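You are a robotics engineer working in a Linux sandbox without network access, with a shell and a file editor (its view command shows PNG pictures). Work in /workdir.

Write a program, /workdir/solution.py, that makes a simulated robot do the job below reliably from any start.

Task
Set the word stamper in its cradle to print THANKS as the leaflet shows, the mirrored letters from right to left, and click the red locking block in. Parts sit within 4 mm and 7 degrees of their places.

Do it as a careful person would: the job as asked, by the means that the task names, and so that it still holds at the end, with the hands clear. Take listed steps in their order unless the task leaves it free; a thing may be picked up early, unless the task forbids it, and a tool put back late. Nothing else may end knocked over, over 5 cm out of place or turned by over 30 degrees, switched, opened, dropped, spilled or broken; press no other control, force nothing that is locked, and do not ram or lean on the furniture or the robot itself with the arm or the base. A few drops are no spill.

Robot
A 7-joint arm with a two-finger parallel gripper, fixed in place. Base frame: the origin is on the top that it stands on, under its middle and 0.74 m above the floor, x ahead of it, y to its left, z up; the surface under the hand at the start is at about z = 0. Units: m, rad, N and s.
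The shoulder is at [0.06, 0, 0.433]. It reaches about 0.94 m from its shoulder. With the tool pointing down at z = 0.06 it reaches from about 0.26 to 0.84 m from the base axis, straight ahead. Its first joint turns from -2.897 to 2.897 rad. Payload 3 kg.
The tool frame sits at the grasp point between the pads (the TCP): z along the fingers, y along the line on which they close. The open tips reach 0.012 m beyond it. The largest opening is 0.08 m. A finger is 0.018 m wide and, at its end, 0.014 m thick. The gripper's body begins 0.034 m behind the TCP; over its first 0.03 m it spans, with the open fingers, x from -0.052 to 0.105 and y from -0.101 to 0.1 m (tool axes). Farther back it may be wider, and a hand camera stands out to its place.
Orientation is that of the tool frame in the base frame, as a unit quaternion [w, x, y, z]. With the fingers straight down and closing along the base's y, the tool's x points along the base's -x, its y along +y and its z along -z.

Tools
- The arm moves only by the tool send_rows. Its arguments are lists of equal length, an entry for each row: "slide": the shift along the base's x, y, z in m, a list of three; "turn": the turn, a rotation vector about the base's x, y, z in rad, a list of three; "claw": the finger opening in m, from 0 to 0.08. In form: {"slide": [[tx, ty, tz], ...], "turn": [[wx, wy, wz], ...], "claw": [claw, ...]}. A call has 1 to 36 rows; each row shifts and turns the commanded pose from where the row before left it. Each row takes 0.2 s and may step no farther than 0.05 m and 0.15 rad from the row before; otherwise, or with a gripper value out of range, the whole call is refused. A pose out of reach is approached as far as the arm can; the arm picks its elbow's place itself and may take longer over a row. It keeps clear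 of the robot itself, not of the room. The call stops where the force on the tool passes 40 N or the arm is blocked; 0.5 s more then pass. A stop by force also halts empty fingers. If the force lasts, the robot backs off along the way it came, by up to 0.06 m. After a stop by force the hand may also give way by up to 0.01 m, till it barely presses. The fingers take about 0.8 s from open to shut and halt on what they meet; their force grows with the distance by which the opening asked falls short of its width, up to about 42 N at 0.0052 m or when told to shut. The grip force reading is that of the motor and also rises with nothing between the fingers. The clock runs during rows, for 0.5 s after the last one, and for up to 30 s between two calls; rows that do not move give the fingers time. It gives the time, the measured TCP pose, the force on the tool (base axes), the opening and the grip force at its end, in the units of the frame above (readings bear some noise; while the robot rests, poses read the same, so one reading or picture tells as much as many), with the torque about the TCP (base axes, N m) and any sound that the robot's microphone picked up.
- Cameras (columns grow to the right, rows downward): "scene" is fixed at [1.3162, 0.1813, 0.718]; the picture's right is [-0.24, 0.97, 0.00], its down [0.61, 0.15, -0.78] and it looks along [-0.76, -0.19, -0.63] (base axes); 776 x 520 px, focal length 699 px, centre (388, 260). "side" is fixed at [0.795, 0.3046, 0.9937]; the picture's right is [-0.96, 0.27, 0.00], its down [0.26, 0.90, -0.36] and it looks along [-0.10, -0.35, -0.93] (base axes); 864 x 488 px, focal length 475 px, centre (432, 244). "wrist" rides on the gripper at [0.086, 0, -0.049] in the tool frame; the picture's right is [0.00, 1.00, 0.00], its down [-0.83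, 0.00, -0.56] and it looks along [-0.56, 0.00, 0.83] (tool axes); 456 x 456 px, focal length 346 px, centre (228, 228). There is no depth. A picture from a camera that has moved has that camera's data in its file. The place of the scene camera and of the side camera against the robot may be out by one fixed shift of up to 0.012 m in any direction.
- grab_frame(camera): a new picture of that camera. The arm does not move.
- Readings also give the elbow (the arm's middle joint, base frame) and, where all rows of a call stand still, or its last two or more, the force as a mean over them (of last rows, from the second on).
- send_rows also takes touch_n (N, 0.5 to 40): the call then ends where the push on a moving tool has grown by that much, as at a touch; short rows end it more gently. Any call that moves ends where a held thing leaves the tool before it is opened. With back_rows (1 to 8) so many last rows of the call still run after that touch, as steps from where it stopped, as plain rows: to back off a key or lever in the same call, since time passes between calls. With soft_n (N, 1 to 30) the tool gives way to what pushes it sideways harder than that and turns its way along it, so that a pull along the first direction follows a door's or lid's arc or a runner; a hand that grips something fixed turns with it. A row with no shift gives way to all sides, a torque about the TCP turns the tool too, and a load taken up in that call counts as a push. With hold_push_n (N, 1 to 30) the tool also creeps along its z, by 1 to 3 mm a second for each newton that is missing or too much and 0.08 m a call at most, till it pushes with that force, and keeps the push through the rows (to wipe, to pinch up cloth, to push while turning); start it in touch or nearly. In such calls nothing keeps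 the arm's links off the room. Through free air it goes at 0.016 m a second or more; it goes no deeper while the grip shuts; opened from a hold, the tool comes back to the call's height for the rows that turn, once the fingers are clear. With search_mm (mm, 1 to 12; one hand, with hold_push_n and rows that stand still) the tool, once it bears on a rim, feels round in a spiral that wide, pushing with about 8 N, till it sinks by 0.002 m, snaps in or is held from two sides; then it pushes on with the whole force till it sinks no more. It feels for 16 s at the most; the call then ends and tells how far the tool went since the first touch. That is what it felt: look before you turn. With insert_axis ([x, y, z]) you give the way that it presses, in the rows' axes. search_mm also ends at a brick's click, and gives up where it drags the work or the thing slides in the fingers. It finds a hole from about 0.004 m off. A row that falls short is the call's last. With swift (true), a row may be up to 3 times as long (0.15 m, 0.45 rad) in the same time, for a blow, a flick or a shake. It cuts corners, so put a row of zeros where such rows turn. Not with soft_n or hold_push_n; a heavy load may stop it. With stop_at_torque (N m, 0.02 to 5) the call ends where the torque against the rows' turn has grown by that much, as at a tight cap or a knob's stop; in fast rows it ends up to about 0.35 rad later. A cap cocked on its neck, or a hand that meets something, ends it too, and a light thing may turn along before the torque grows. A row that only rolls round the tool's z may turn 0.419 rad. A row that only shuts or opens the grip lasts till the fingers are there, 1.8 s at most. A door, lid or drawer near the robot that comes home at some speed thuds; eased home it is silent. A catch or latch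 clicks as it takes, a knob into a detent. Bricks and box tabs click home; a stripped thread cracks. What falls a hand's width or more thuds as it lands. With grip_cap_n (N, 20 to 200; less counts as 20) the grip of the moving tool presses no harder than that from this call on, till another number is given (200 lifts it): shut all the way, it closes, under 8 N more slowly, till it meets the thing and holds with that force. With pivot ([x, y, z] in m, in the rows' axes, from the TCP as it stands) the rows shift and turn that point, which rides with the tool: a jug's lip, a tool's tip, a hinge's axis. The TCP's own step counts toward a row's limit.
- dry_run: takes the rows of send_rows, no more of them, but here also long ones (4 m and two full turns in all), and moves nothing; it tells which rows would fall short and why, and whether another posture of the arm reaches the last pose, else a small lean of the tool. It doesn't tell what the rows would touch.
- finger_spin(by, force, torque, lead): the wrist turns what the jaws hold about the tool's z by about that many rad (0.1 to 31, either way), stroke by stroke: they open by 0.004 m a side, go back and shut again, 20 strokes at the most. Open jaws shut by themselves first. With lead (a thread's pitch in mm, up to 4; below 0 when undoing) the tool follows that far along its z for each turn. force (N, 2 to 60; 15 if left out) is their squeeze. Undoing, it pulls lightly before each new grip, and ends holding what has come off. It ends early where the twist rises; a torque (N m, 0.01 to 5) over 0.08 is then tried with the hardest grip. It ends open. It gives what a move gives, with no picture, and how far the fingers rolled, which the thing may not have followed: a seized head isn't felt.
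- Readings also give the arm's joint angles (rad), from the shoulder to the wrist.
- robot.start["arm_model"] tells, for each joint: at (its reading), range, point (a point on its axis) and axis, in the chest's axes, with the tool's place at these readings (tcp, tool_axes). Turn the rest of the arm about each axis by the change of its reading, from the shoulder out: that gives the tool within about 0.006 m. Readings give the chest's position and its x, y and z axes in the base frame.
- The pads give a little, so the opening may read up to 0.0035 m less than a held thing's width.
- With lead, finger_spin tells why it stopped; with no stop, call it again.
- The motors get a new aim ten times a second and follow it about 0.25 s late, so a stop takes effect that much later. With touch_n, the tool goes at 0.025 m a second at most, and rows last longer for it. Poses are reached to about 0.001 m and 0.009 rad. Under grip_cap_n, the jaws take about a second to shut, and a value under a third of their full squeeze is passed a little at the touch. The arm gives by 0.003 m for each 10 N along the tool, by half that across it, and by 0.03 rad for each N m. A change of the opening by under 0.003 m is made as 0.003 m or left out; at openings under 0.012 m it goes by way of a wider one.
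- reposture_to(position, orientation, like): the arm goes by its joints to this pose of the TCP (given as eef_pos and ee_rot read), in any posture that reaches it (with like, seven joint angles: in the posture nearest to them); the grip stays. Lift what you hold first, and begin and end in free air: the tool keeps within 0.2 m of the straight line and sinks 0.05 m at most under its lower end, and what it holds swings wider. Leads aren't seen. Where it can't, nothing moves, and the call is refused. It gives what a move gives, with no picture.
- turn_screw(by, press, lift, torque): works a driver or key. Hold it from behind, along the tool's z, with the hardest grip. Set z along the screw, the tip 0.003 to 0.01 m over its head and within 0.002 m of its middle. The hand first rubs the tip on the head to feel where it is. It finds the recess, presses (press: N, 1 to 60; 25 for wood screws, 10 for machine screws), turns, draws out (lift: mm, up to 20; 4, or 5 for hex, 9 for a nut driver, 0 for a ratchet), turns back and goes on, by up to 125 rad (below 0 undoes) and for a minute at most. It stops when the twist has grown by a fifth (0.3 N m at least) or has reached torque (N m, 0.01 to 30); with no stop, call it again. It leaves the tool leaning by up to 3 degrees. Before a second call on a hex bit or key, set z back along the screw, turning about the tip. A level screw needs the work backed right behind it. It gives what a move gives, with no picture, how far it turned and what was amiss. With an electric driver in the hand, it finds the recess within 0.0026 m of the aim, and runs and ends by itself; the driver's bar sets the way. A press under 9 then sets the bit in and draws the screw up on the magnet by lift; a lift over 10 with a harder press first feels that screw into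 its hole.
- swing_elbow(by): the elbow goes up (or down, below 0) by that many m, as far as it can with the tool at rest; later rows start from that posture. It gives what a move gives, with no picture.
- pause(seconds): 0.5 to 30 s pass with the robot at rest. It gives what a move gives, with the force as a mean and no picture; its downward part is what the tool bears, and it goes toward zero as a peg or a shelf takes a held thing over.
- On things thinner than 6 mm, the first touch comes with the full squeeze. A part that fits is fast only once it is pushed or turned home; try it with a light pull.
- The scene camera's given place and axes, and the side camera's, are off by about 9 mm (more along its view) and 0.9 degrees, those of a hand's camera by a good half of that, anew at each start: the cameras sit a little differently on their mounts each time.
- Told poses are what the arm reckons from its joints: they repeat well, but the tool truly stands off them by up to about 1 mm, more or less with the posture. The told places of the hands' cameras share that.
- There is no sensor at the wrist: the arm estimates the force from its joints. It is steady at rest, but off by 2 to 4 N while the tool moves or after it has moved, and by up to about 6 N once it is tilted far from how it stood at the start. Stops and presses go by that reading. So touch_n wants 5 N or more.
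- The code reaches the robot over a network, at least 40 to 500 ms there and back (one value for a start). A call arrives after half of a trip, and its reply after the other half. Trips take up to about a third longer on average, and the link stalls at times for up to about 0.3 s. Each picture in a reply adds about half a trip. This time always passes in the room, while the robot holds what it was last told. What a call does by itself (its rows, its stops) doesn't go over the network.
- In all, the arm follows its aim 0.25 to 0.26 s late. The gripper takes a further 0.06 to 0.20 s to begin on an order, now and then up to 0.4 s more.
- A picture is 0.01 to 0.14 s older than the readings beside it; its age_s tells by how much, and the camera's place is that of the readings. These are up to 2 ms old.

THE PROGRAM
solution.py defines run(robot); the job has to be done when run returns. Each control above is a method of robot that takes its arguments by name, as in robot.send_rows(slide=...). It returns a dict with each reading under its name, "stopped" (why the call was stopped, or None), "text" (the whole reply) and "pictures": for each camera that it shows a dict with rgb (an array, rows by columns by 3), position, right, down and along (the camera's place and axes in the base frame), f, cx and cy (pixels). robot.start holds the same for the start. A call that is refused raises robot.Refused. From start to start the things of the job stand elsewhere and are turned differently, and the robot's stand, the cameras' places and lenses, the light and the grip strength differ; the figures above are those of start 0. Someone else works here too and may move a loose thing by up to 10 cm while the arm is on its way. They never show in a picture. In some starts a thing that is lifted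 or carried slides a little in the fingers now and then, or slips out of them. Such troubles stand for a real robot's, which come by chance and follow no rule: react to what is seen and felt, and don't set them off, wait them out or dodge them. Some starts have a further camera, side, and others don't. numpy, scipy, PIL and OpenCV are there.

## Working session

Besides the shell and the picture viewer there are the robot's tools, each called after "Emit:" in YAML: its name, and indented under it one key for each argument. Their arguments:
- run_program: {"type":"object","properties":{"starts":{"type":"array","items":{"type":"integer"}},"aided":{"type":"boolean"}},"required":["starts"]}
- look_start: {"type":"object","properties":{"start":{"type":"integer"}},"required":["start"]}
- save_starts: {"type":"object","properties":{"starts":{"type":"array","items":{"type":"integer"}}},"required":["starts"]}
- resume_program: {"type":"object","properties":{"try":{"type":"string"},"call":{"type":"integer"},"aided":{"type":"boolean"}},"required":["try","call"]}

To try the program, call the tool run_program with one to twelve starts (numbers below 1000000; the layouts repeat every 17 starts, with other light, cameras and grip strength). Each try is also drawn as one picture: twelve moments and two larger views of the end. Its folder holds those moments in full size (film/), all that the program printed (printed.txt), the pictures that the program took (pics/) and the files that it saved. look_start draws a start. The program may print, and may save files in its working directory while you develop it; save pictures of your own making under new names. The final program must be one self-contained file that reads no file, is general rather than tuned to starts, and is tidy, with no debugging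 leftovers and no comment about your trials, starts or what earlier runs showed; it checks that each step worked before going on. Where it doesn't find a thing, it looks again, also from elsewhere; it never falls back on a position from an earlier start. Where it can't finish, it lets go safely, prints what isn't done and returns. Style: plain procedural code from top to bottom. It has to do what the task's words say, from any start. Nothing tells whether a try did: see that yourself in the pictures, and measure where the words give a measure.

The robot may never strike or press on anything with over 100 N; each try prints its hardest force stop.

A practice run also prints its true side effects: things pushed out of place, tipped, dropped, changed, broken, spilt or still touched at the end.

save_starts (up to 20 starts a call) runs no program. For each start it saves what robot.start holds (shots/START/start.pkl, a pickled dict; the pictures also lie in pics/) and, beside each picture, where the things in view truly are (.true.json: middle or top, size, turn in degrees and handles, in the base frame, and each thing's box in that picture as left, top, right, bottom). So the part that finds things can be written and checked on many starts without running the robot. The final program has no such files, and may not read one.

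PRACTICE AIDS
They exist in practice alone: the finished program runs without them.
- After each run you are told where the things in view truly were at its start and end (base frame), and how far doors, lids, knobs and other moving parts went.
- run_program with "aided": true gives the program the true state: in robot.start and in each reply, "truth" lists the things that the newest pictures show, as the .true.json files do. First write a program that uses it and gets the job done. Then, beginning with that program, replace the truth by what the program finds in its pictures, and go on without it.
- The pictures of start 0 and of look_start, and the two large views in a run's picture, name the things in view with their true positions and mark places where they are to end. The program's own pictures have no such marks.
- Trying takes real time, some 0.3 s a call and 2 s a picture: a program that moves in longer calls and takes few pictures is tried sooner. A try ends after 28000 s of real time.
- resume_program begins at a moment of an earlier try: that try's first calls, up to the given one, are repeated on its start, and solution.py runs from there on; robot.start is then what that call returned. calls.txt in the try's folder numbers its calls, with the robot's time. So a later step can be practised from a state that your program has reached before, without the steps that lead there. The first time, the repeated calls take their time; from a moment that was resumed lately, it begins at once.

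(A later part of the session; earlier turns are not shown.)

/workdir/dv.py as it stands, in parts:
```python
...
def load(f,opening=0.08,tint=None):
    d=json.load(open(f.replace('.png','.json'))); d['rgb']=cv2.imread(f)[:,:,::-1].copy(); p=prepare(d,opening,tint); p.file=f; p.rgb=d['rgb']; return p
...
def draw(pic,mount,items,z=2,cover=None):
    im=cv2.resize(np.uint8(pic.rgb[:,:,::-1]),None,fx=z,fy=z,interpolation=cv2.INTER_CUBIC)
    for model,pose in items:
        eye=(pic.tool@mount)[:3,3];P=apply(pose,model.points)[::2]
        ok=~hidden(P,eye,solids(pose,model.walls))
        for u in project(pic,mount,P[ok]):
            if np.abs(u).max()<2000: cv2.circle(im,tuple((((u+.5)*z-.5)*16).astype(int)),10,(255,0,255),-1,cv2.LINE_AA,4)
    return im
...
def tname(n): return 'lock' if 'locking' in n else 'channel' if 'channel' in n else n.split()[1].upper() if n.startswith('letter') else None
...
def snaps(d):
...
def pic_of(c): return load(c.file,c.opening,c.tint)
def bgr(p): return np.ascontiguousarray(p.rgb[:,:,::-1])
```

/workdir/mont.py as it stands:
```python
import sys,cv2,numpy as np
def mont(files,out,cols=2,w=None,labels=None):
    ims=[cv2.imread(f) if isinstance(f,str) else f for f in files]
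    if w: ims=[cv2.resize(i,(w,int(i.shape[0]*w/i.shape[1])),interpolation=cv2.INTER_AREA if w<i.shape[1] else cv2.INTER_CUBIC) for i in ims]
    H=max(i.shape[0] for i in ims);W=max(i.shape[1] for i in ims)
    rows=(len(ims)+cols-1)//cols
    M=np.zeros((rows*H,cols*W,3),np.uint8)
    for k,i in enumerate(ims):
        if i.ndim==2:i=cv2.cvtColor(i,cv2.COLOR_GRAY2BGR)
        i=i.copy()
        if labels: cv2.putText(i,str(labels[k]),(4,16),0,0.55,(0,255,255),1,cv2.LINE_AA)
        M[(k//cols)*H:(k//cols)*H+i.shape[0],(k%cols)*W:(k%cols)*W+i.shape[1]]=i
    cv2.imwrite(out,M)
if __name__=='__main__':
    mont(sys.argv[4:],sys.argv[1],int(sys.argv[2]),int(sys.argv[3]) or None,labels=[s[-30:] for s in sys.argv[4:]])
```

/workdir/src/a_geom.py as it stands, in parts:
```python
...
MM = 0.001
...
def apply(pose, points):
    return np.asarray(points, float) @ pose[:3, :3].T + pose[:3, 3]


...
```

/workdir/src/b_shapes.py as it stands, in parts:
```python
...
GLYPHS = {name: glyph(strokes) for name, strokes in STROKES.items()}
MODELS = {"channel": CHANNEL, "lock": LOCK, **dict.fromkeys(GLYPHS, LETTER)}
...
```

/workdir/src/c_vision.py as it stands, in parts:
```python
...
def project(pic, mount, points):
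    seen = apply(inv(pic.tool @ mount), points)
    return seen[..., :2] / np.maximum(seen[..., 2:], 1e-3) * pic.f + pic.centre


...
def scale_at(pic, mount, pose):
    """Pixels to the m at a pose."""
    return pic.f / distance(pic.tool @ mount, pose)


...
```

```bash
cd /workdir; cat > endtruth.py <<'E'
import sys
from dv import *
for d in sys.argv[1:]:
    S=snaps(d); c=S[max(S)]
    print(d,max(S))
    ch=[t for t in c.truth if 'channel' in t['name']]
    for t in c.truth: print('  ',{k:v for k,v in t.items() if k not in('box','boxes')})
E
python endtruth.py runs/011_start4 runs/011_start0 runs/010_start2 | cut -c1-220; cat runs/011_start4/printed.txt | cut -c1-400 | head -40; ls runs/011_start4/pics | tail -8
```

```text
runs/011_start4 70
   {'name': 'stamper channel', 'centre': [0.653, -0.044, 0.034], 'size': [0.154, 0.033, 0.044], 'yaw': -180.0, 'tilt': 0, 'foot_top_z': [0.012, 0.056]}
   {'name': 'letter t block', 'centre': [0.59, -0.045, 0.06], 'size': [0.02, 0.024, 0.028], 'yaw': -180.0, 'tilt': 0, 'foot_top_z': [0.046, 0.075]}
   {'name': 'letter h block', 'centre': [0.61, -0.045, 0.06], 'size': [0.02, 0.024, 0.028], 'yaw': 0.0, 'tilt': 0, 'foot_top_z': [0.046, 0.075]}
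   {'name': 'letter a block', 'centre': [0.63, -0.045, 0.06], 'size': [0.02, 0.024, 0.028], 'yaw': -180.0, 'tilt': 0, 'foot_top_z': [0.046, 0.075]}
   {'name': 'letter n block', 'centre': [0.65, -0.044, 0.06], 'size': [0.02, 0.024, 0.028], 'yaw': -180.0, 'tilt': 0, 'foot_top_z': [0.046, 0.075]}
   {'name': 'letter k block', 'centre': [0.67, -0.044, 0.06], 'size': [0.02, 0.024, 0.028], 'yaw': -180.0, 'tilt': 0, 'foot_top_z': [0.046, 0.075]}
   {'name': 'letter s block', 'centre': [0.69, -0.044, 0.06], 'size': [0.02, 0.024, 0.028], 'yaw': 0.0, 'tilt': 0, 'foot_top_z': [0.046, 0.075]}
   {'name': 'locking block', 'centre': [0.71, -0.044, 0.058], 'size': [0.016, 0.024, 0.023], 'yaw': 180.0, 'tilt': 180, 'foot_top_z': [0.046, 0.069]}
   {'name': 'stamper cradle', 'centre': [0.65, -0.045, 0.015], 'size': [0.164, 0.072, 0.03], 'yaw': 180.0, 'tilt': 0, 'foot_top_z': [0.0, 0.03]}
   {'name': 'letter e block', 'centre': [0.89, -0.105, 0.014], 'size': [0.02, 0.024, 0.028], 'yaw': 180.0, 'tilt': 0, 'foot_top_z': [0.0, 0.029]}
   {'name': 'stamper leaflet', 'centre': [0.656, -0.37, 0.133], 'size': [0.42, 0.193, 0.265], 'yaw': 178.0, 'tilt': 0, 'foot_top_z': [0.0, 0.265]}
   {'name': 'letter y block', 'centre': [0.4, -0.03, 0.014], 'size': [0.02, 0.024, 0.028], 'yaw': 5.0, 'tilt': 0, 'foot_top_z': [0.0, 0.029]}
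   {'name': 'letter r block', 'centre': [0.34, -0.095, 0.014], 'size': [0.02, 0.024, 0.028], 'yaw': -175.0, 'tilt': 0, 'foot_top_z': [0.0, 0.029]}
runs/011_start0 64
   {'name': 'stamper channel', 'centre': [0.653, 0.004, 0.034], 'size': [0.154, 0.033, 0.044], 'yaw': 180.0, 'tilt': 0, 'foot_top_z': [0.012, 0.056]}
   {'name': 'letter t block', 'centre': [0.59, 0.004, 0.06], 'size': [0.02, 0.024, 0.028], 'yaw': 180.0, 'tilt': 0, 'foot_top_z': [0.046, 0.075]}
   {'name': 'letter h block', 'centre': [0.61, 0.004, 0.06], 'size': [0.02, 0.024, 0.028], 'yaw': 0.0, 'tilt': 0, 'foot_top_z': [0.046, 0.075]}
   {'name': 'letter a block', 'centre': [0.63, 0.004, 0.06], 'size': [0.02, 0.024, 0.028], 'yaw': 180.0, 'tilt': 0, 'foot_top_z': [0.046, 0.075]}
   {'name': 'letter n block', 'centre': [0.65, 0.004, 0.06], 'size': [0.02, 0.024, 0.028], 'yaw': 0.0, 'tilt': 0, 'foot_top_z': [0.046, 0.075]}
   {'name': 'letter k block', 'centre': [0.67, 0.004, 0.06], 'size': [0.02, 0.024, 0.028], 'yaw': 180.0, 'tilt': 0, 'foot_top_z': [0.046, 0.075]}
   {'name': 'letter s block', 'centre': [0.69, 0.004, 0.06], 'size': [0.02, 0.024, 0.028], 'yaw': 0.0, 'tilt': 0, 'foot_top_z': [0.046, 0.075]}
   {'name': 'locking block', 'centre': [0.71, 0.004, 0.058], 'size': [0.016, 0.024, 0.023], 'yaw': 180.0, 'tilt': 0, 'foot_top_z': [0.046, 0.069]}
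   {'name': 'stamper cradle', 'centre': [0.65, 0.005, 0.015], 'size': [0.164, 0.072, 0.03], 'yaw': 180.0, 'tilt': 0, 'foot_top_z': [0.0, 0.03]}
   {'name': 'letter e block', 'centre': [0.89, -0.055, 0.014], 'size': [0.02, 0.024, 0.028], 'yaw': -180.0, 'tilt': 0, 'foot_top_z': [0.0, 0.029]}
   {'name': 'letter y block', 'centre': [0.4, 0.02, 0.014], 'size': [0.02, 0.024, 0.028], 'yaw': 5.0, 'tilt': 0, 'foot_top_z': [0.0, 0.029]}
   {'name': 'stamper leaflet', 'centre': [0.769, -0.336, 0.133], 'size': [0.42, 0.193, 0.265], 'yaw': 178.0, 'tilt': 0, 'foot_top_z': [0.0, 0.265]}
   {'name': 'letter r block', 'centre': [0.34, -0.045, 0.014], 'size': [0.02, 0.024, 0.028], 'yaw': -175.0, 'tilt': 0, 'foot_top_z': [0.0, 0.029]}
runs/010_start2 70
   {'name': 'stamper channel', 'centre': [0.458, 0.396, 0.034], 'size': [0.154, 0.033, 0.044], 'yaw': -135.0, 'tilt': 0, 'foot_top_z': [0.012, 0.056]}
   {'name': 'letter t block', 'centre': [0.414, 0.352, 0.06], 'size': [0.02, 0.024, 0.028], 'yaw': -135.0, 'tilt': 0, 'foot_top_z': [0.046, 0.075]}
   {'name': 'letter h block', 'centre': [0.428, 0.366, 0.06], 'size': [0.02, 0.024, 0.028], 'yaw': -135.0, 'tilt': 0, 'foot_top_z': [0.046, 0.075]}
   {'name': 'letter a block', 'centre': [0.442, 0.38, 0.06], 'size': [0.02, 0.024, 0.028], 'yaw': -135.0, 'tilt': 0, 'foot_top_z': [0.046, 0.075]}
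   {'name': 'letter n block', 'centre': [0.456, 0.394, 0.06], 'size': [0.02, 0.024, 0.028], 'yaw': 45.0, 'tilt': 0, 'foot_top_z': [0.046, 0.075]}
   {'name': 'letter k block', 'centre': [0.47, 0.408, 0.06], 'size': [0.02, 0.024, 0.028], 'yaw': -135.0, 'tilt': 0, 'foot_top_z': [0.046, 0.075]}
   {'name': 'letter s block', 'centre': [0.484, 0.422, 0.06], 'size': [0.02, 0.024, 0.028], 'yaw': 45.0, 'tilt': 0, 'foot_top_z': [0.046, 0.075]}
   {'name': 'locking block', 'centre': [0.499, 0.436, 0.058], 'size': [0.016, 0.024, 0.023], 'yaw': 45.0, 'tilt': 0, 'foot_top_z': [0.046, 0.069]}
   {'name': 'stamper cradle', 'centre': [0.456, 0.393, 0.015], 'size': [0.164, 0.072, 0.03], 'yaw': -135.0, 'tilt': 0, 'foot_top_z': [0.0, 0.03]}
   {'name': 'letter e block', 'centre': [0.668, 0.52, 0.014], 'size': [0.02, 0.024, 0.028], 'yaw': -135.0, 'tilt': 0, 'foot_top_z': [0.0, 0.029]}
   {'name': 'stamper leaflet', 'centre': [0.648, 0.172, 0.133], 'size': [0.42, 0.193, 0.265], 'yaw': -133.0, 'tilt': 0, 'foot_top_z': [0.0, 0.265]}
   {'name': 'letter y block', 'centre': [0.269, 0.226, 0.014], 'size': [0.02, 0.024, 0.028], 'yaw': 50.0, 'tilt': 0, 'foot_top_z': [0.0, 0.029]}
   {'name': 'letter r block', 'centre': [0.272, 0.138, 0.014], 'size': [0.02, 0.024, 0.028], 'yaw': -130.0, 'tilt': 0, 'foot_top_z': [0.0, 0.029]}
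378_wrist.json
378_wrist.png
383_wrist.json
383_wrist.png
407_wrist.json
407_wrist.png
413_wrist.json
413_wrist.png
```

```bash
cd /workdir; cat > t15.py <<'E'
from dv import *
ims=[];lab=[]
for d in ['runs/011_start4','runs/011_start0','runs/010_start2']:
    S=snaps(d)
    for n,c in S.items():
        if 'lock' not in c.poses and c.held!='lock': continue
        p=pic_of(c)
        pose=p.tool@c.in_hand if c.held=='lock' else c.poses['lock']
        s=scale_at(p,c.mount,pose)*MM
        u=project(p,c.mount,pose[:3,3])
        if s<2.0 or (u<20).any() or (u>436).any(): continue
        r=int(26*s)
        crop=cv2.getRectSubPix(bgr(p),(2*r,2*r),tuple(map(float,u)))
        t=[t for t in c.truth or [] if 'locking' in t['name']]
        ims.append(cv2.resize(crop,(260,260),interpolation=cv2.INTER_CUBIC));lab.append(f"{d[-1]}/{n} "+(f"y{t[0]['yaw']:.0f} t{t[0]['tilt']}" if t else ''))
print(len(ims))
mont(ims,'v/lock.png',7,None,lab)
E
python t15.py; python - <<'E'
import json,glob
for s in range(17):
    for f in glob.glob(f'/workdir/shots/{s}/pics/*scene.true.json'):
        d=json.load(open(f)); d=d if isinstance(d,list) else d.get('things',d)
        L=[t for t in d if 'locking' in t['name']];C=[t for t in d if 'cradle' in t['name']]
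        print(s,[{k:v for k,v in t.items() if k!='box'} for t in L],[ (t['centre'],t['yaw']) for t in C])
E
```

```text
37
0 [{'name': 'locking block', 'centre': [0.801, -0.016, 0.008], 'size': [0.016, 0.024, 0.023], 'yaw': -1.0, 'tilt': 90, 'foot_top_z': [0.0, 0.016]}] []
1 [{'name': 'locking block', 'centre': [0.579, 0.31, 0.008], 'size': [0.016, 0.024, 0.023], 'yaw': -108.0, 'tilt': 90, 'foot_top_z': [0.0, 0.016]}] []
2 [{'name': 'locking block', 'centre': [0.621, 0.374, 0.008], 'size': [0.016, 0.024, 0.023], 'yaw': -72.0, 'tilt': 90, 'foot_top_z': [0.0, 0.016]}] [([0.456, 0.393, 0.015], -135.0)]
3 [{'name': 'locking block', 'centre': [0.576, -0.1, 0.008], 'size': [0.016, 0.024, 0.023], 'yaw': 139.0, 'tilt': 90, 'foot_top_z': [0.0, 0.016]}] [([0.6, 0.055, 0.015], 180.0)]
4 [{'name': 'locking block', 'centre': [0.772, -0.027, 0.008], 'size': [0.016, 0.024, 0.023], 'yaw': -11.0, 'tilt': 90, 'foot_top_z': [0.0, 0.016]}] [([0.65, -0.045, 0.015], 180.0)]
5 [{'name': 'locking block', 'centre': [0.709, 0.357, 0.008], 'size': [0.016, 0.024, 0.023], 'yaw': -43.0, 'tilt': 90, 'foot_top_z': [0.0, 0.016]}] [([0.527, 0.393, 0.015], -135.0)]
6 [{'name': 'locking block', 'centre': [0.797, -0.171, 0.008], 'size': [0.016, 0.024, 0.023], 'yaw': 145.0, 'tilt': 90, 'foot_top_z': [0.0, 0.016]}] [([0.65, -0.095, 0.015], 180.0)]
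7 [{'name': 'locking block', 'centre': [0.436, -0.629, 0.008], 'size': [0.016, 0.024, 0.023], 'yaw': -159.0, 'tilt': 90, 'foot_top_z': [0.0, 0.016]}] [([0.357, -0.491, 0.015], 135.0)]
8 [{'name': 'locking block', 'centre': [0.705, -0.237, 0.008], 'size': [0.016, 0.024, 0.023], 'yaw': 124.0, 'tilt': 90, 'foot_top_z': [0.0, 0.016]}] [([0.6, -0.095, 0.015], -180.0)]
9 [{'name': 'locking block', 'centre': [0.876, 0.015, 0.008], 'size': [0.016, 0.024, 0.023], 'yaw': -124.0, 'tilt': 90, 'foot_top_z': [0.0, 0.016]}] []
10 [{'name': 'locking block', 'centre': [0.724, 0.325, 0.008], 'size': [0.016, 0.024, 0.023], 'yaw': 120.0, 'tilt': 90, 'foot_top_z': [0.0, 0.016]}] [([0.527, 0.322, 0.015], -135.0)]
11 [{'name': 'locking block', 'centre': [0.545, -0.185, 0.008], 'size': [0.016, 0.024, 0.023], 'yaw': -26.0, 'tilt': 90, 'foot_top_z': [0.0, 0.016]}] [([0.55, -0.095, 0.015], 180.0)]
12 [{'name': 'locking block', 'centre': [0.707, -0.126, 0.008], 'size': [0.016, 0.024, 0.023], 'yaw': 129.0, 'tilt': 90, 'foot_top_z': [0.0, 0.016]}] [([0.65, -0.045, 0.015], 180.0)]
13 [{'name': 'locking block', 'centre': [0.666, -0.194, 0.008], 'size': [0.016, 0.024, 0.023], 'yaw': -50.0, 'tilt': 90, 'foot_top_z': [0.0, 0.016]}] [([0.65, -0.045, 0.015], 180.0)]
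14 [{'name': 'locking block', 'centre': [0.499, -0.566, 0.008], 'size': [0.016, 0.024, 0.023], 'yaw': -9.0, 'tilt': 90, 'foot_top_z': [0.0, 0.016]}] [([0.499, -0.421, 0.015], 135.0)]
16 [{'name': 'locking block', 'centre': [0.305, 0.57, 0.008], 'size': [0.016, 0.024, 0.023], 'yaw': 85.0, 'tilt': 90, 'foot_top_z': [0.0, 0.016]}] [([0.195, 0.55, 0.015], -90.0)]
```

View /workdir/v/lock.png

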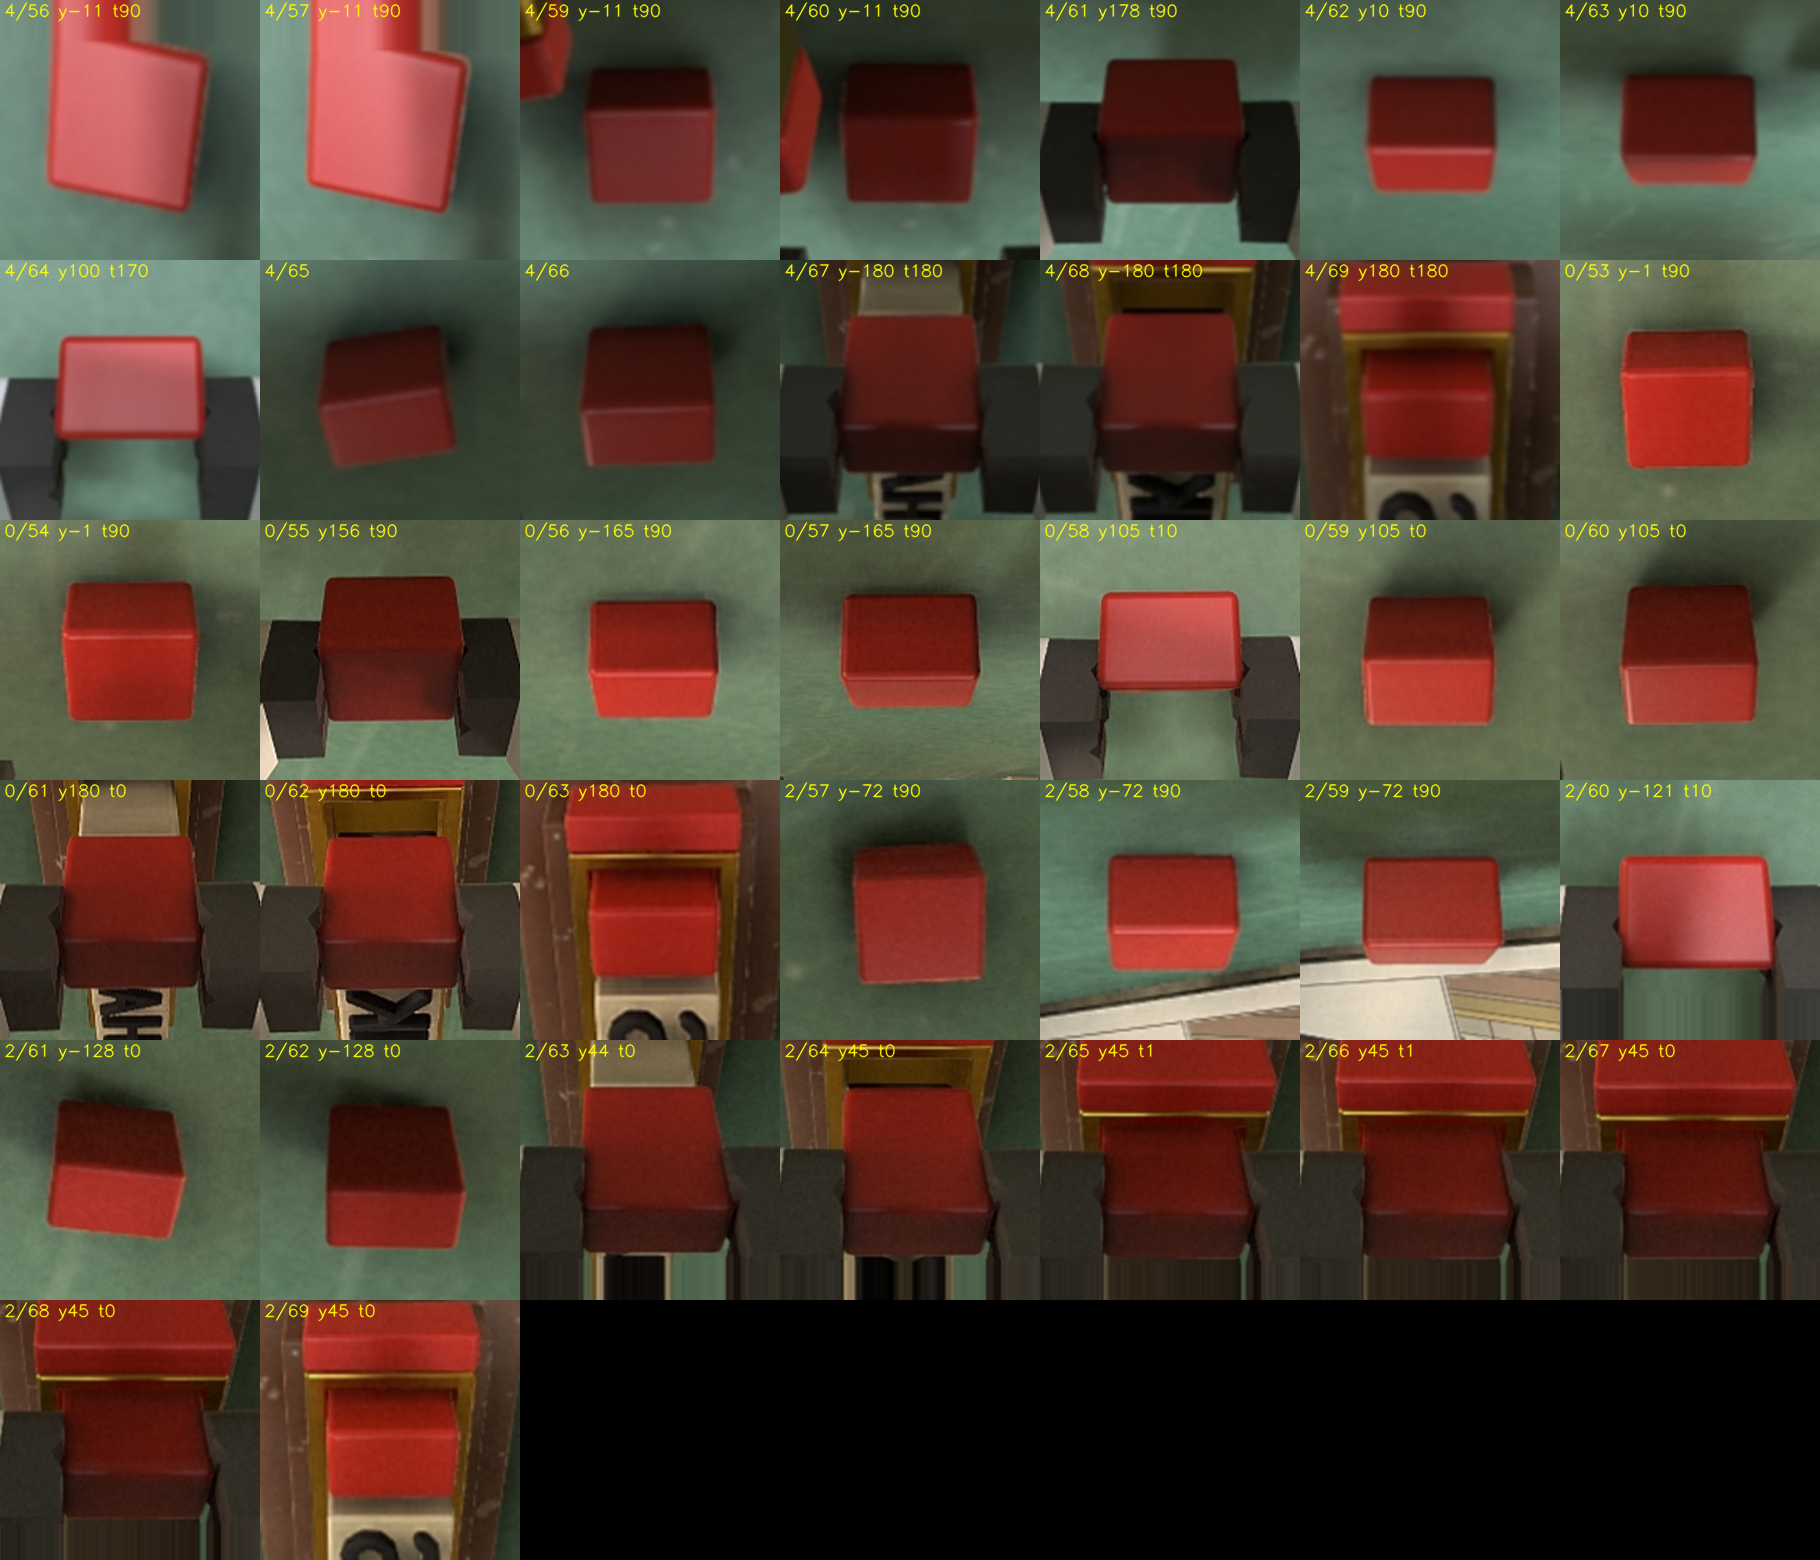

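```bash
cd /workdir; for d in 010_start2 011_start0 011_start3 011_start4; do echo $d; grep " grip " runs/$d/log.txt | awk '{printf "%s %s %s; ", $3,$4,$5}'; echo; done; grep -h "short" runs/011_start3/log.txt | cut -c1-250; grep -B1 "slid" runs/011_start0/log.txt runs/011_start4/log.txt runs/010_start2/log.txt | cut -c6-130
cat > t16.py <<'E'
import sys
from dv import *
ims=[];lab=[]
for a in sys.argv[1:]:
    d,n=a.split(':');c=snaps('runs/'+d)[int(n)];p=pic_of(c)
    pose=p.tool@c.in_hand
    im=draw(p,c.mount,[(MODELS[c.held],pose)],z=2)
    u=(project(p,c.mount,pose[:3,3])*2).astype(int)
    ims.append(cv2.getRectSubPix(im,(380,380),tuple(map(float,u))));lab.append(a)
mont(ims,'v/hold.png',4,None,lab)
E
```

```text
010_start2
channel 0.0328 42.3; T 0.023 42.6; H 0.023 42.2; A 0.0192 41.7; A 0.023 42.5; N 0.023 42.0; K 0.0231 41.4; K 0.0231 41.5; S 0.0231 41.8; lock 0.0231 42.7; lock 0.023 42.6; 
011_start0
channel 0.0326 42.0; T 0.0232 41.9; H 0.0232 41.9; A 0.024 42.0; A 0.023 42.2; N 0.0195 42.0; N 0.0232 41.4; K 0.0232 42.2; S 0.0232 41.4; lock 0.023 42.1; lock 0.023 41.8; lock 0.023 42.3; 
011_start3
channel 0.0327 44.4; T 0.0232 44.1; 
011_start4
channel 0.0328 30.1; T 0.0231 30.3; H 0.0231 29.7; A 0.0231 30.0; N 0.0193 29.6; N 0.0193 30.3; N 0.0231 29.9; K 0.0233 30.1; K 0.0233 30.1; S 0.0193 29.8; S 0.0231 29.9; lock 0.0231 30.5; lock 0.0231 30.8; lock 0.0231 30.1; 
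[18] short stopped in row 6: the held thing left the tool; the commanded pose is  [-74.9 120.9  18.3  -0.2  -0.  143.4] [0.5, -0.2, 1.6] [-0.045, 0.457, -0.014, 2.674, 0.225, 0.012, -0.536]
011_start0/log.txt-[25] hold H 0.72 [ 0.1 -0.  -0.1 -0.   0.   0. ]
011_start0/log.txt:[25]    slid? 0.84 [-6.1 -0.4  4.6 -0.   6.3  0. ]

011_start0/log.txt-[40] hold N 0.7 [-0.2 -0.  -0.6 -0.   0.   0. ]
011_start0/log.txt:[40]    slid? 0.78 [ 2.6 -0.5 -2.7 -0.  -1.2 -0. ]

011_start0/log.txt-[41] hold N 0.66 [ 0.1  0.  -0.1 -0.   0.   0. ]
011_start0/log.txt:[41]    slid? 0.79 [ 3.1 -0.5 -2.3 -0.  -1.1 -0. ]

011_start0/log.txt-[45] hold K 0.65 [-0.1  0.  -0.5 -0.   0.   0. ]
011_start0/log.txt:[45]    slid? 0.8 [ 3.5 -0.6 -3.1 -0.  -1.4 -0. ]

011_start0/log.txt-[46] hold K 0.71 [ 0.2 -0.  -0.1 -0.   0.  -0. ]
011_start0/log.txt:[46]    slid? 0.74 [-8.8  0.2  7.6  0.   8.6  0. ]

011_start4/log.txt-[19] hold T 0.37 [ 0.2  0.2  0.3 -0.  -0.   0. ]
011_start4/log.txt:[19]    slid? 0.97 [-0.6  0.3  3.6  0.   4.2 -0. ]

011_start4/log.txt-[24] hold H 0.48 [ 0.4  0.2  0.9 -0.  -0.   0. ]
011_start4/log.txt:[24]    slid? 0.77 [-1.   0.2  3.5 -0.   3.8  0. ]

011_start4/log.txt-[36] hold N 0.68 [-0.2  0.4  0.4 -0.   0.   0. ]
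011_start4/log.txt:[36]    slid? 0.76 [-0.8  0.4  0.1 -0.   4.3  0. ]

011_start4/log.txt-[39] hold N 0.68 [ 0.2  0.3 -0.1 -0.   0.   0. ]
011_start4/log.txt:[39]    slid? 0.76 [-0.6  0.3  0.5 -0.   1.8  0. ]

011_start4/log.txt-[40] hold N 0.66 [ 0.2  0.  -0.2 -0.   0.  -0. ]
011_start4/log.txt:[40]    slid? 0.76 [-0.5  0.   0.4 -0.   2.   0. ]

011_start4/log.txt-[44] hold K 0.49 [-0.4  0.3 -0.5 -0.   0.   0. ]
011_start4/log.txt:[44]    slid? 0.87 [-0.6  0.4  1.1 -0.   1.3  0. ]

011_start4/log.txt-[47] hold K 0.49 [ 0.1  0.2 -0.4 -0.   0.   0. ]
011_start4/log.txt:[47]    slid? 0.77 [ 0.1  0.2 -0.1 -0.   2.6  0. ]

011_start4/log.txt-[57] hold S 0.72 [ 0.2  0.  -0.  -0.   0.   0. ]
011_start4/log.txt:[57]    slid? 0.86 [-0.5  0.   0.5 -0.   1.9  0. ]

011_start4/log.txt-[61] hold lock 0.63 [-0.6  0.3 -0.2  0.   0.   0. ]
011_start4/log.txt:[61]    slid? 0.91 [-2.   0.3  0.8  0.   2.2 -0. ]

010_start2/log.txt-[14] hold channel 0.65 [ 0.2  0.3  0.1 -0.1 -0.1 -0.1]
010_start2/log.txt:[14]    slid? 0.73 [-2.6  0.1 -0.2 -0.1 -0.5  0. ]

010_start2/log.txt-[15] hold channel 0.66 [ 0.1 -0.  -0.1 -0.1  0.  -0.1]
010_start2/log.txt:[15]    slid? 0.73 [-2.8 -0.1 -0.2 -0.1 -0.2  0. ]

010_start2/log.txt-[16] hold channel 0.43 [-0.1  0.   0.4 -0.  -0.   0.1]
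010_start2/log.txt:[16]    slid? 0.77 [-2.9 -0.  -0.2 -0.1 -2.4  0.2]

010_start2/log.txt-[23] hold T 0.63 [ 0.1  0.1  0.  -0.   0.  -0. ]
010_start2/log.txt:[23]    slid? 0.98 [-0.4  0.   0.7 -0.   3.6  0. ]

010_start2/log.txt-[28] hold H 0.59 [-0.1 -0.  -0.2  0.   0.  -0. ]
010_start2/log.txt:[28]    slid? 0.96 [-1.   0.   1.4  0.   3.  -0. ]

010_start2/log.txt-[33] hold A 0.71 [ 0.   0.   0.3  0.  -0.   0. ]
010_start2/log.txt:[33]    slid? 0.83 [-0.9  0.1  1.1  0.   3.1 -0. ]

010_start2/log.txt-[36] hold A 0.65 [-0.1 -0.1 -0.3  0.   0.   0. ]
010_start2/log.txt:[36]    slid? 0.93 [-1.6 -0.   0.7  0.   3.  -0. ]

010_start2/log.txt-[42] hold N 0.71 [ 0.  0. -0. -0.  0.  0.]
010_start2/log.txt:[42]    slid? 0.99 [-1.   0.   0.9 -0.   3.   0. ]

010_start2/log.txt-[49] hold K 0.68 [ 0.  -0.1 -0.1 -0.   0.   0. ]
010_start2/log.txt:[49]    slid? 0.97 [-1.9  0.   0.8  0.   3.5 -0. ]

010_start2/log.txt-[54] hold S 0.65 [ 0.1  0.   0.1  0.  -0.  -0. ]
010_start2/log.txt:[54]    slid? 0.99 [-0.8  0.   1.1  0.   3.7 -0. ]
```

```bash
cd /workdir; cat > t17.py <<'E'
import sys
from dv import *
for d in sys.argv[1:]:
    S=snaps('runs/'+d)
    for n,c in S.items():
        if not c.held or not c.truth: continue
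        t=[t for t in c.truth if tname(t['name'])==c.held]
        if not t: continue
        t=t[0];p=pic_of(c);pose=p.tool@c.in_hand
        mid=apply(pose,(0,0,.0015) if c.held in GLYPHS else (-.004,0,.022) if c.held=='channel' else (0,0,0))
        e=p.tool[:3,:3].T@(np.array(t['centre'])-mid)*1000
        print(d,n,c.held,'true-believed (tool mm)',e.round(1),'tilt true',t['tilt'],'believed',round(np.degrees(np.arccos(pose[2,2])),1),'z',round(p.tool[2,3],3))
E
python t17.py 010_start2 011_start4 011_start0 | cut -c5-; python t16.py 011_start0:25 011_start0:40 011_start0:41 011_start0:45 011_start4:19 011_start4:24 010_start2:23 010_start2:16
```

```text
start2 14 channel true-believed (tool mm) [-2.8  0.5  1.2] tilt true 0 believed 0.6 z 0.097
start2 15 channel true-believed (tool mm) [-2.2  0.   0.7] tilt true 0 believed 0.1 z 0.075
start2 16 channel true-believed (tool mm) [-3.5  0.1  1.1] tilt true 2 believed 0.6 z 0.081
start2 17 channel true-believed (tool mm) [0.3 0.5 0.5] tilt true 0 believed 0.1 z 0.075
start2 18 channel true-believed (tool mm) [0.5 0.3 0.7] tilt true 1 believed 0.1 z 0.08
start2 19 channel true-believed (tool mm) [ 0.6 -0.1  0.8] tilt true 0 believed 0.4 z 0.074
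start2 23 T true-believed (tool mm) [1.6 0.5 2. ] tilt true 0 believed 0.3 z 0.113
start2 24 T true-believed (tool mm) [0.9 0.6 0.9] tilt true 3 believed 0.4 z 0.088
start2 28 H true-believed (tool mm) [ 0.5 -0.1  2.9] tilt true 0 believed 0.3 z 0.112
start2 29 H true-believed (tool mm) [1.2 0.6 0.8] tilt true 3 believed 0.3 z 0.089
start2 33 A true-believed (tool mm) [-0.3 -1.   2.5] tilt true 0 believed 0.3 z 0.051
start2 36 A true-believed (tool mm) [-0.  -0.1  2.6] tilt true 0 believed 0.3 z 0.114
start2 37 A true-believed (tool mm) [1.1 0.6 1. ] tilt true 3 believed 0.4 z 0.089
start2 41 N true-believed (tool mm) [0.5 0.  1.7] tilt true 0 believed 0.2 z 0.113
start2 42 N true-believed (tool mm) [ 0.6 -0.2  1.8] tilt true 0 believed 0.3 z 0.089
start2 46 K true-believed (tool mm) [-0.5 -0.6  2.3] tilt true 0 believed 0.3 z 0.049
start2 49 K true-believed (tool mm) [-0.4  0.8  2.7] tilt true 0 believed 0.1 z 0.108
start2 50 K true-believed (tool mm) [1.1 0.2 1.2] tilt true 3 believed 0.4 z 0.086
start2 54 S true-believed (tool mm) [0.4 0.9 2.5] tilt true 0 believed 0.2 z 0.108
start2 55 S true-believed (tool mm) [1.3 0.5 1.2] tilt true 3 believed 0.5 z 0.087
start2 60 lock true-believed (tool mm) [0.7 1.  0.7] tilt true 10 believed 9.9 z 0.05
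start2 63 lock true-believed (tool mm) [ 0.9 -0.   1.4] tilt true 0 believed 0.0 z 0.111
start2 64 lock true-believed (tool mm) [0.2 0.3 2.1] tilt true 0 believed 0.0 z 0.087
start2 65 lock true-believed (tool mm) [-0.   0.6  0.9] tilt true 1 believed 0.5 z 0.073
start2 66 lock true-believed (tool mm) [0.1 0.8 1.6] tilt true 1 believed 0.6 z 0.073
start2 67 lock true-believed (tool mm) [0.8 0.3 0.7] tilt true 0 believed 0.1 z 0.072
start2 68 lock true-believed (tool mm) [0.4 0.3 1.7] tilt true 0 believed 0.1 z 0.072
start4 14 channel true-believed (tool mm) [-1.4  0.   1.6] tilt true 0 believed 0.3 z 0.1
start4 15 channel true-believed (tool mm) [-0.4 -0.1  0.6] tilt true 0 believed 0.1 z 0.078
start4 19 T true-believed (tool mm) [-0.7 -0.1  6.5] tilt true 2 believed 0.2 z 0.114
start4 20 T true-believed (tool mm) [ 0.1 -0.1  2.5] tilt true 2 believed 0.5 z 0.091
start4 24 H true-believed (tool mm) [-0.2 -0.1  5.8] tilt true 2 believed 0.2 z 0.112
start4 25 H true-believed (tool mm) [-0.5 -0.1  2. ] tilt true 2 believed 0.2 z 0.091
start4 29 A true-believed (tool mm) [-0.1 -0.3  2.7] tilt true 0 believed 0.4 z 0.112
start4 30 A true-believed (tool mm) [-0.9  0.   2.1] tilt true 0 believed 0.3 z 0.087
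start4 36 N true-believed (tool mm) [-0.5 -0.2  2.7] tilt true 1 believed 0.4 z 0.047
start4 39 N true-believed (tool mm) [-0.4  0.5  2.9] tilt true 1 believed 0.3 z 0.112
start4 40 N true-believed (tool mm) [-0.8 -0.   2.6] tilt true 1 believed 0.3 z 0.087
start4 44 K true-believed (tool mm) [-0.3  0.2  3.2] tilt true 0 believed 0.2 z 0.051
start4 47 K true-believed (tool mm) [0.7 0.1 2.2] tilt true 0 believed 0.3 z 0.113
start4 48 K true-believed (tool mm) [ 0.4 -0.5  2. ] tilt true 3 believed 0.3 z 0.088
start4 53 S true-believed (tool mm) [-0.1 -0.3  3.7] tilt true 0 believed 0.1 z 0.051
start4 56 S true-believed (tool mm) [-0.8  0.1  2.8] tilt true 1 believed 0.6 z 0.113
start4 57 S true-believed (tool mm) [-0.7 -0.4  3.5] tilt true 1 believed 0.6 z 0.089
start4 61 lock true-believed (tool mm) [-0.4  0.2  1.8] tilt true 90 believed 90.1 z 0.048
start4 64 lock true-believed (tool mm) [ 1.6 -0.2  0.6] tilt true 170 believed 170.1 z 0.051
start4 67 lock true-believed (tool mm) [0.5 0.1 1.4] tilt true 180 believed 0.3 z 0.112
start4 68 lock true-believed (tool mm) [ 1.1 -0.5  1.6] tilt true 180 believed 0.4 z 0.089
start0 14 channel true-believed (tool mm) [1.1 0.3 2.1] tilt true 1 believed 0.2 z 0.102
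start0 15 channel true-believed (tool mm) [ 1.4 -0.9  1.5] tilt true 1 believed 0.2 z 0.079
start0 19 T true-believed (tool mm) [ 0.2 -0.2  3.4] tilt true 0 believed 0.2 z 0.113
start0 20 T true-believed (tool mm) [-0.8  0.6  2.3] tilt true 0 believed 0.2 z 0.089
start0 24 H true-believed (tool mm) [-0.9  0.2  2.1] tilt true 1 believed 0.4 z 0.114
start0 25 H true-believed (tool mm) [-1.  -0.1  3.3] tilt true 1 believed 0.4 z 0.089
start0 29 A true-believed (tool mm) [-0.5 -0.6  3.2] tilt true 0 believed 0.3 z 0.051
start0 32 A true-believed (tool mm) [-1.2  0.1  3.5] tilt true 0 believed 0.2 z 0.114
start0 33 A true-believed (tool mm) [-1.1 -0.2  3.5] tilt true 0 believed 0.2 z 0.09
start0 37 N true-believed (tool mm) [ 1.4 -0.6  3.9] tilt true 1 believed 0.1 z 0.051
start0 40 N true-believed (tool mm) [-0.5  0.5  2.8] tilt true 0 believed 0.2 z 0.114
start0 41 N true-believed (tool mm) [-0.3  0.6  3.2] tilt true 0 believed 0.2 z 0.09
start0 45 K true-believed (tool mm) [-0.8 -0.2  3.1] tilt true 0 believed 0.1 z 0.113
start0 46 K true-believed (tool mm) [-4.6  0.5  6.3] tilt true 1 believed 0.1 z 0.087
start0 50 S true-believed (tool mm) [-0.3  0.2  2.9] tilt true 1 believed 0.2 z 0.114
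start0 51 S true-believed (tool mm) [-0.5  0.2  2.9] tilt true 1 believed 0.2 z 0.089
start0 55 lock true-believed (tool mm) [ 1.2 -0.6  2.3] tilt true 90 believed 90.0 z 0.049
start0 58 lock true-believed (tool mm) [0.2 0.5 1.9] tilt true 10 believed 10.0 z 0.053
start0 61 lock true-believed (tool mm) [-0.7 -0.1  2.6] tilt true 0 believed 0.2 z 0.114
start0 62 lock true-believed (tool mm) [0.3 0.4 2.4] tilt true 0 believed 0.2 z 0.091
```

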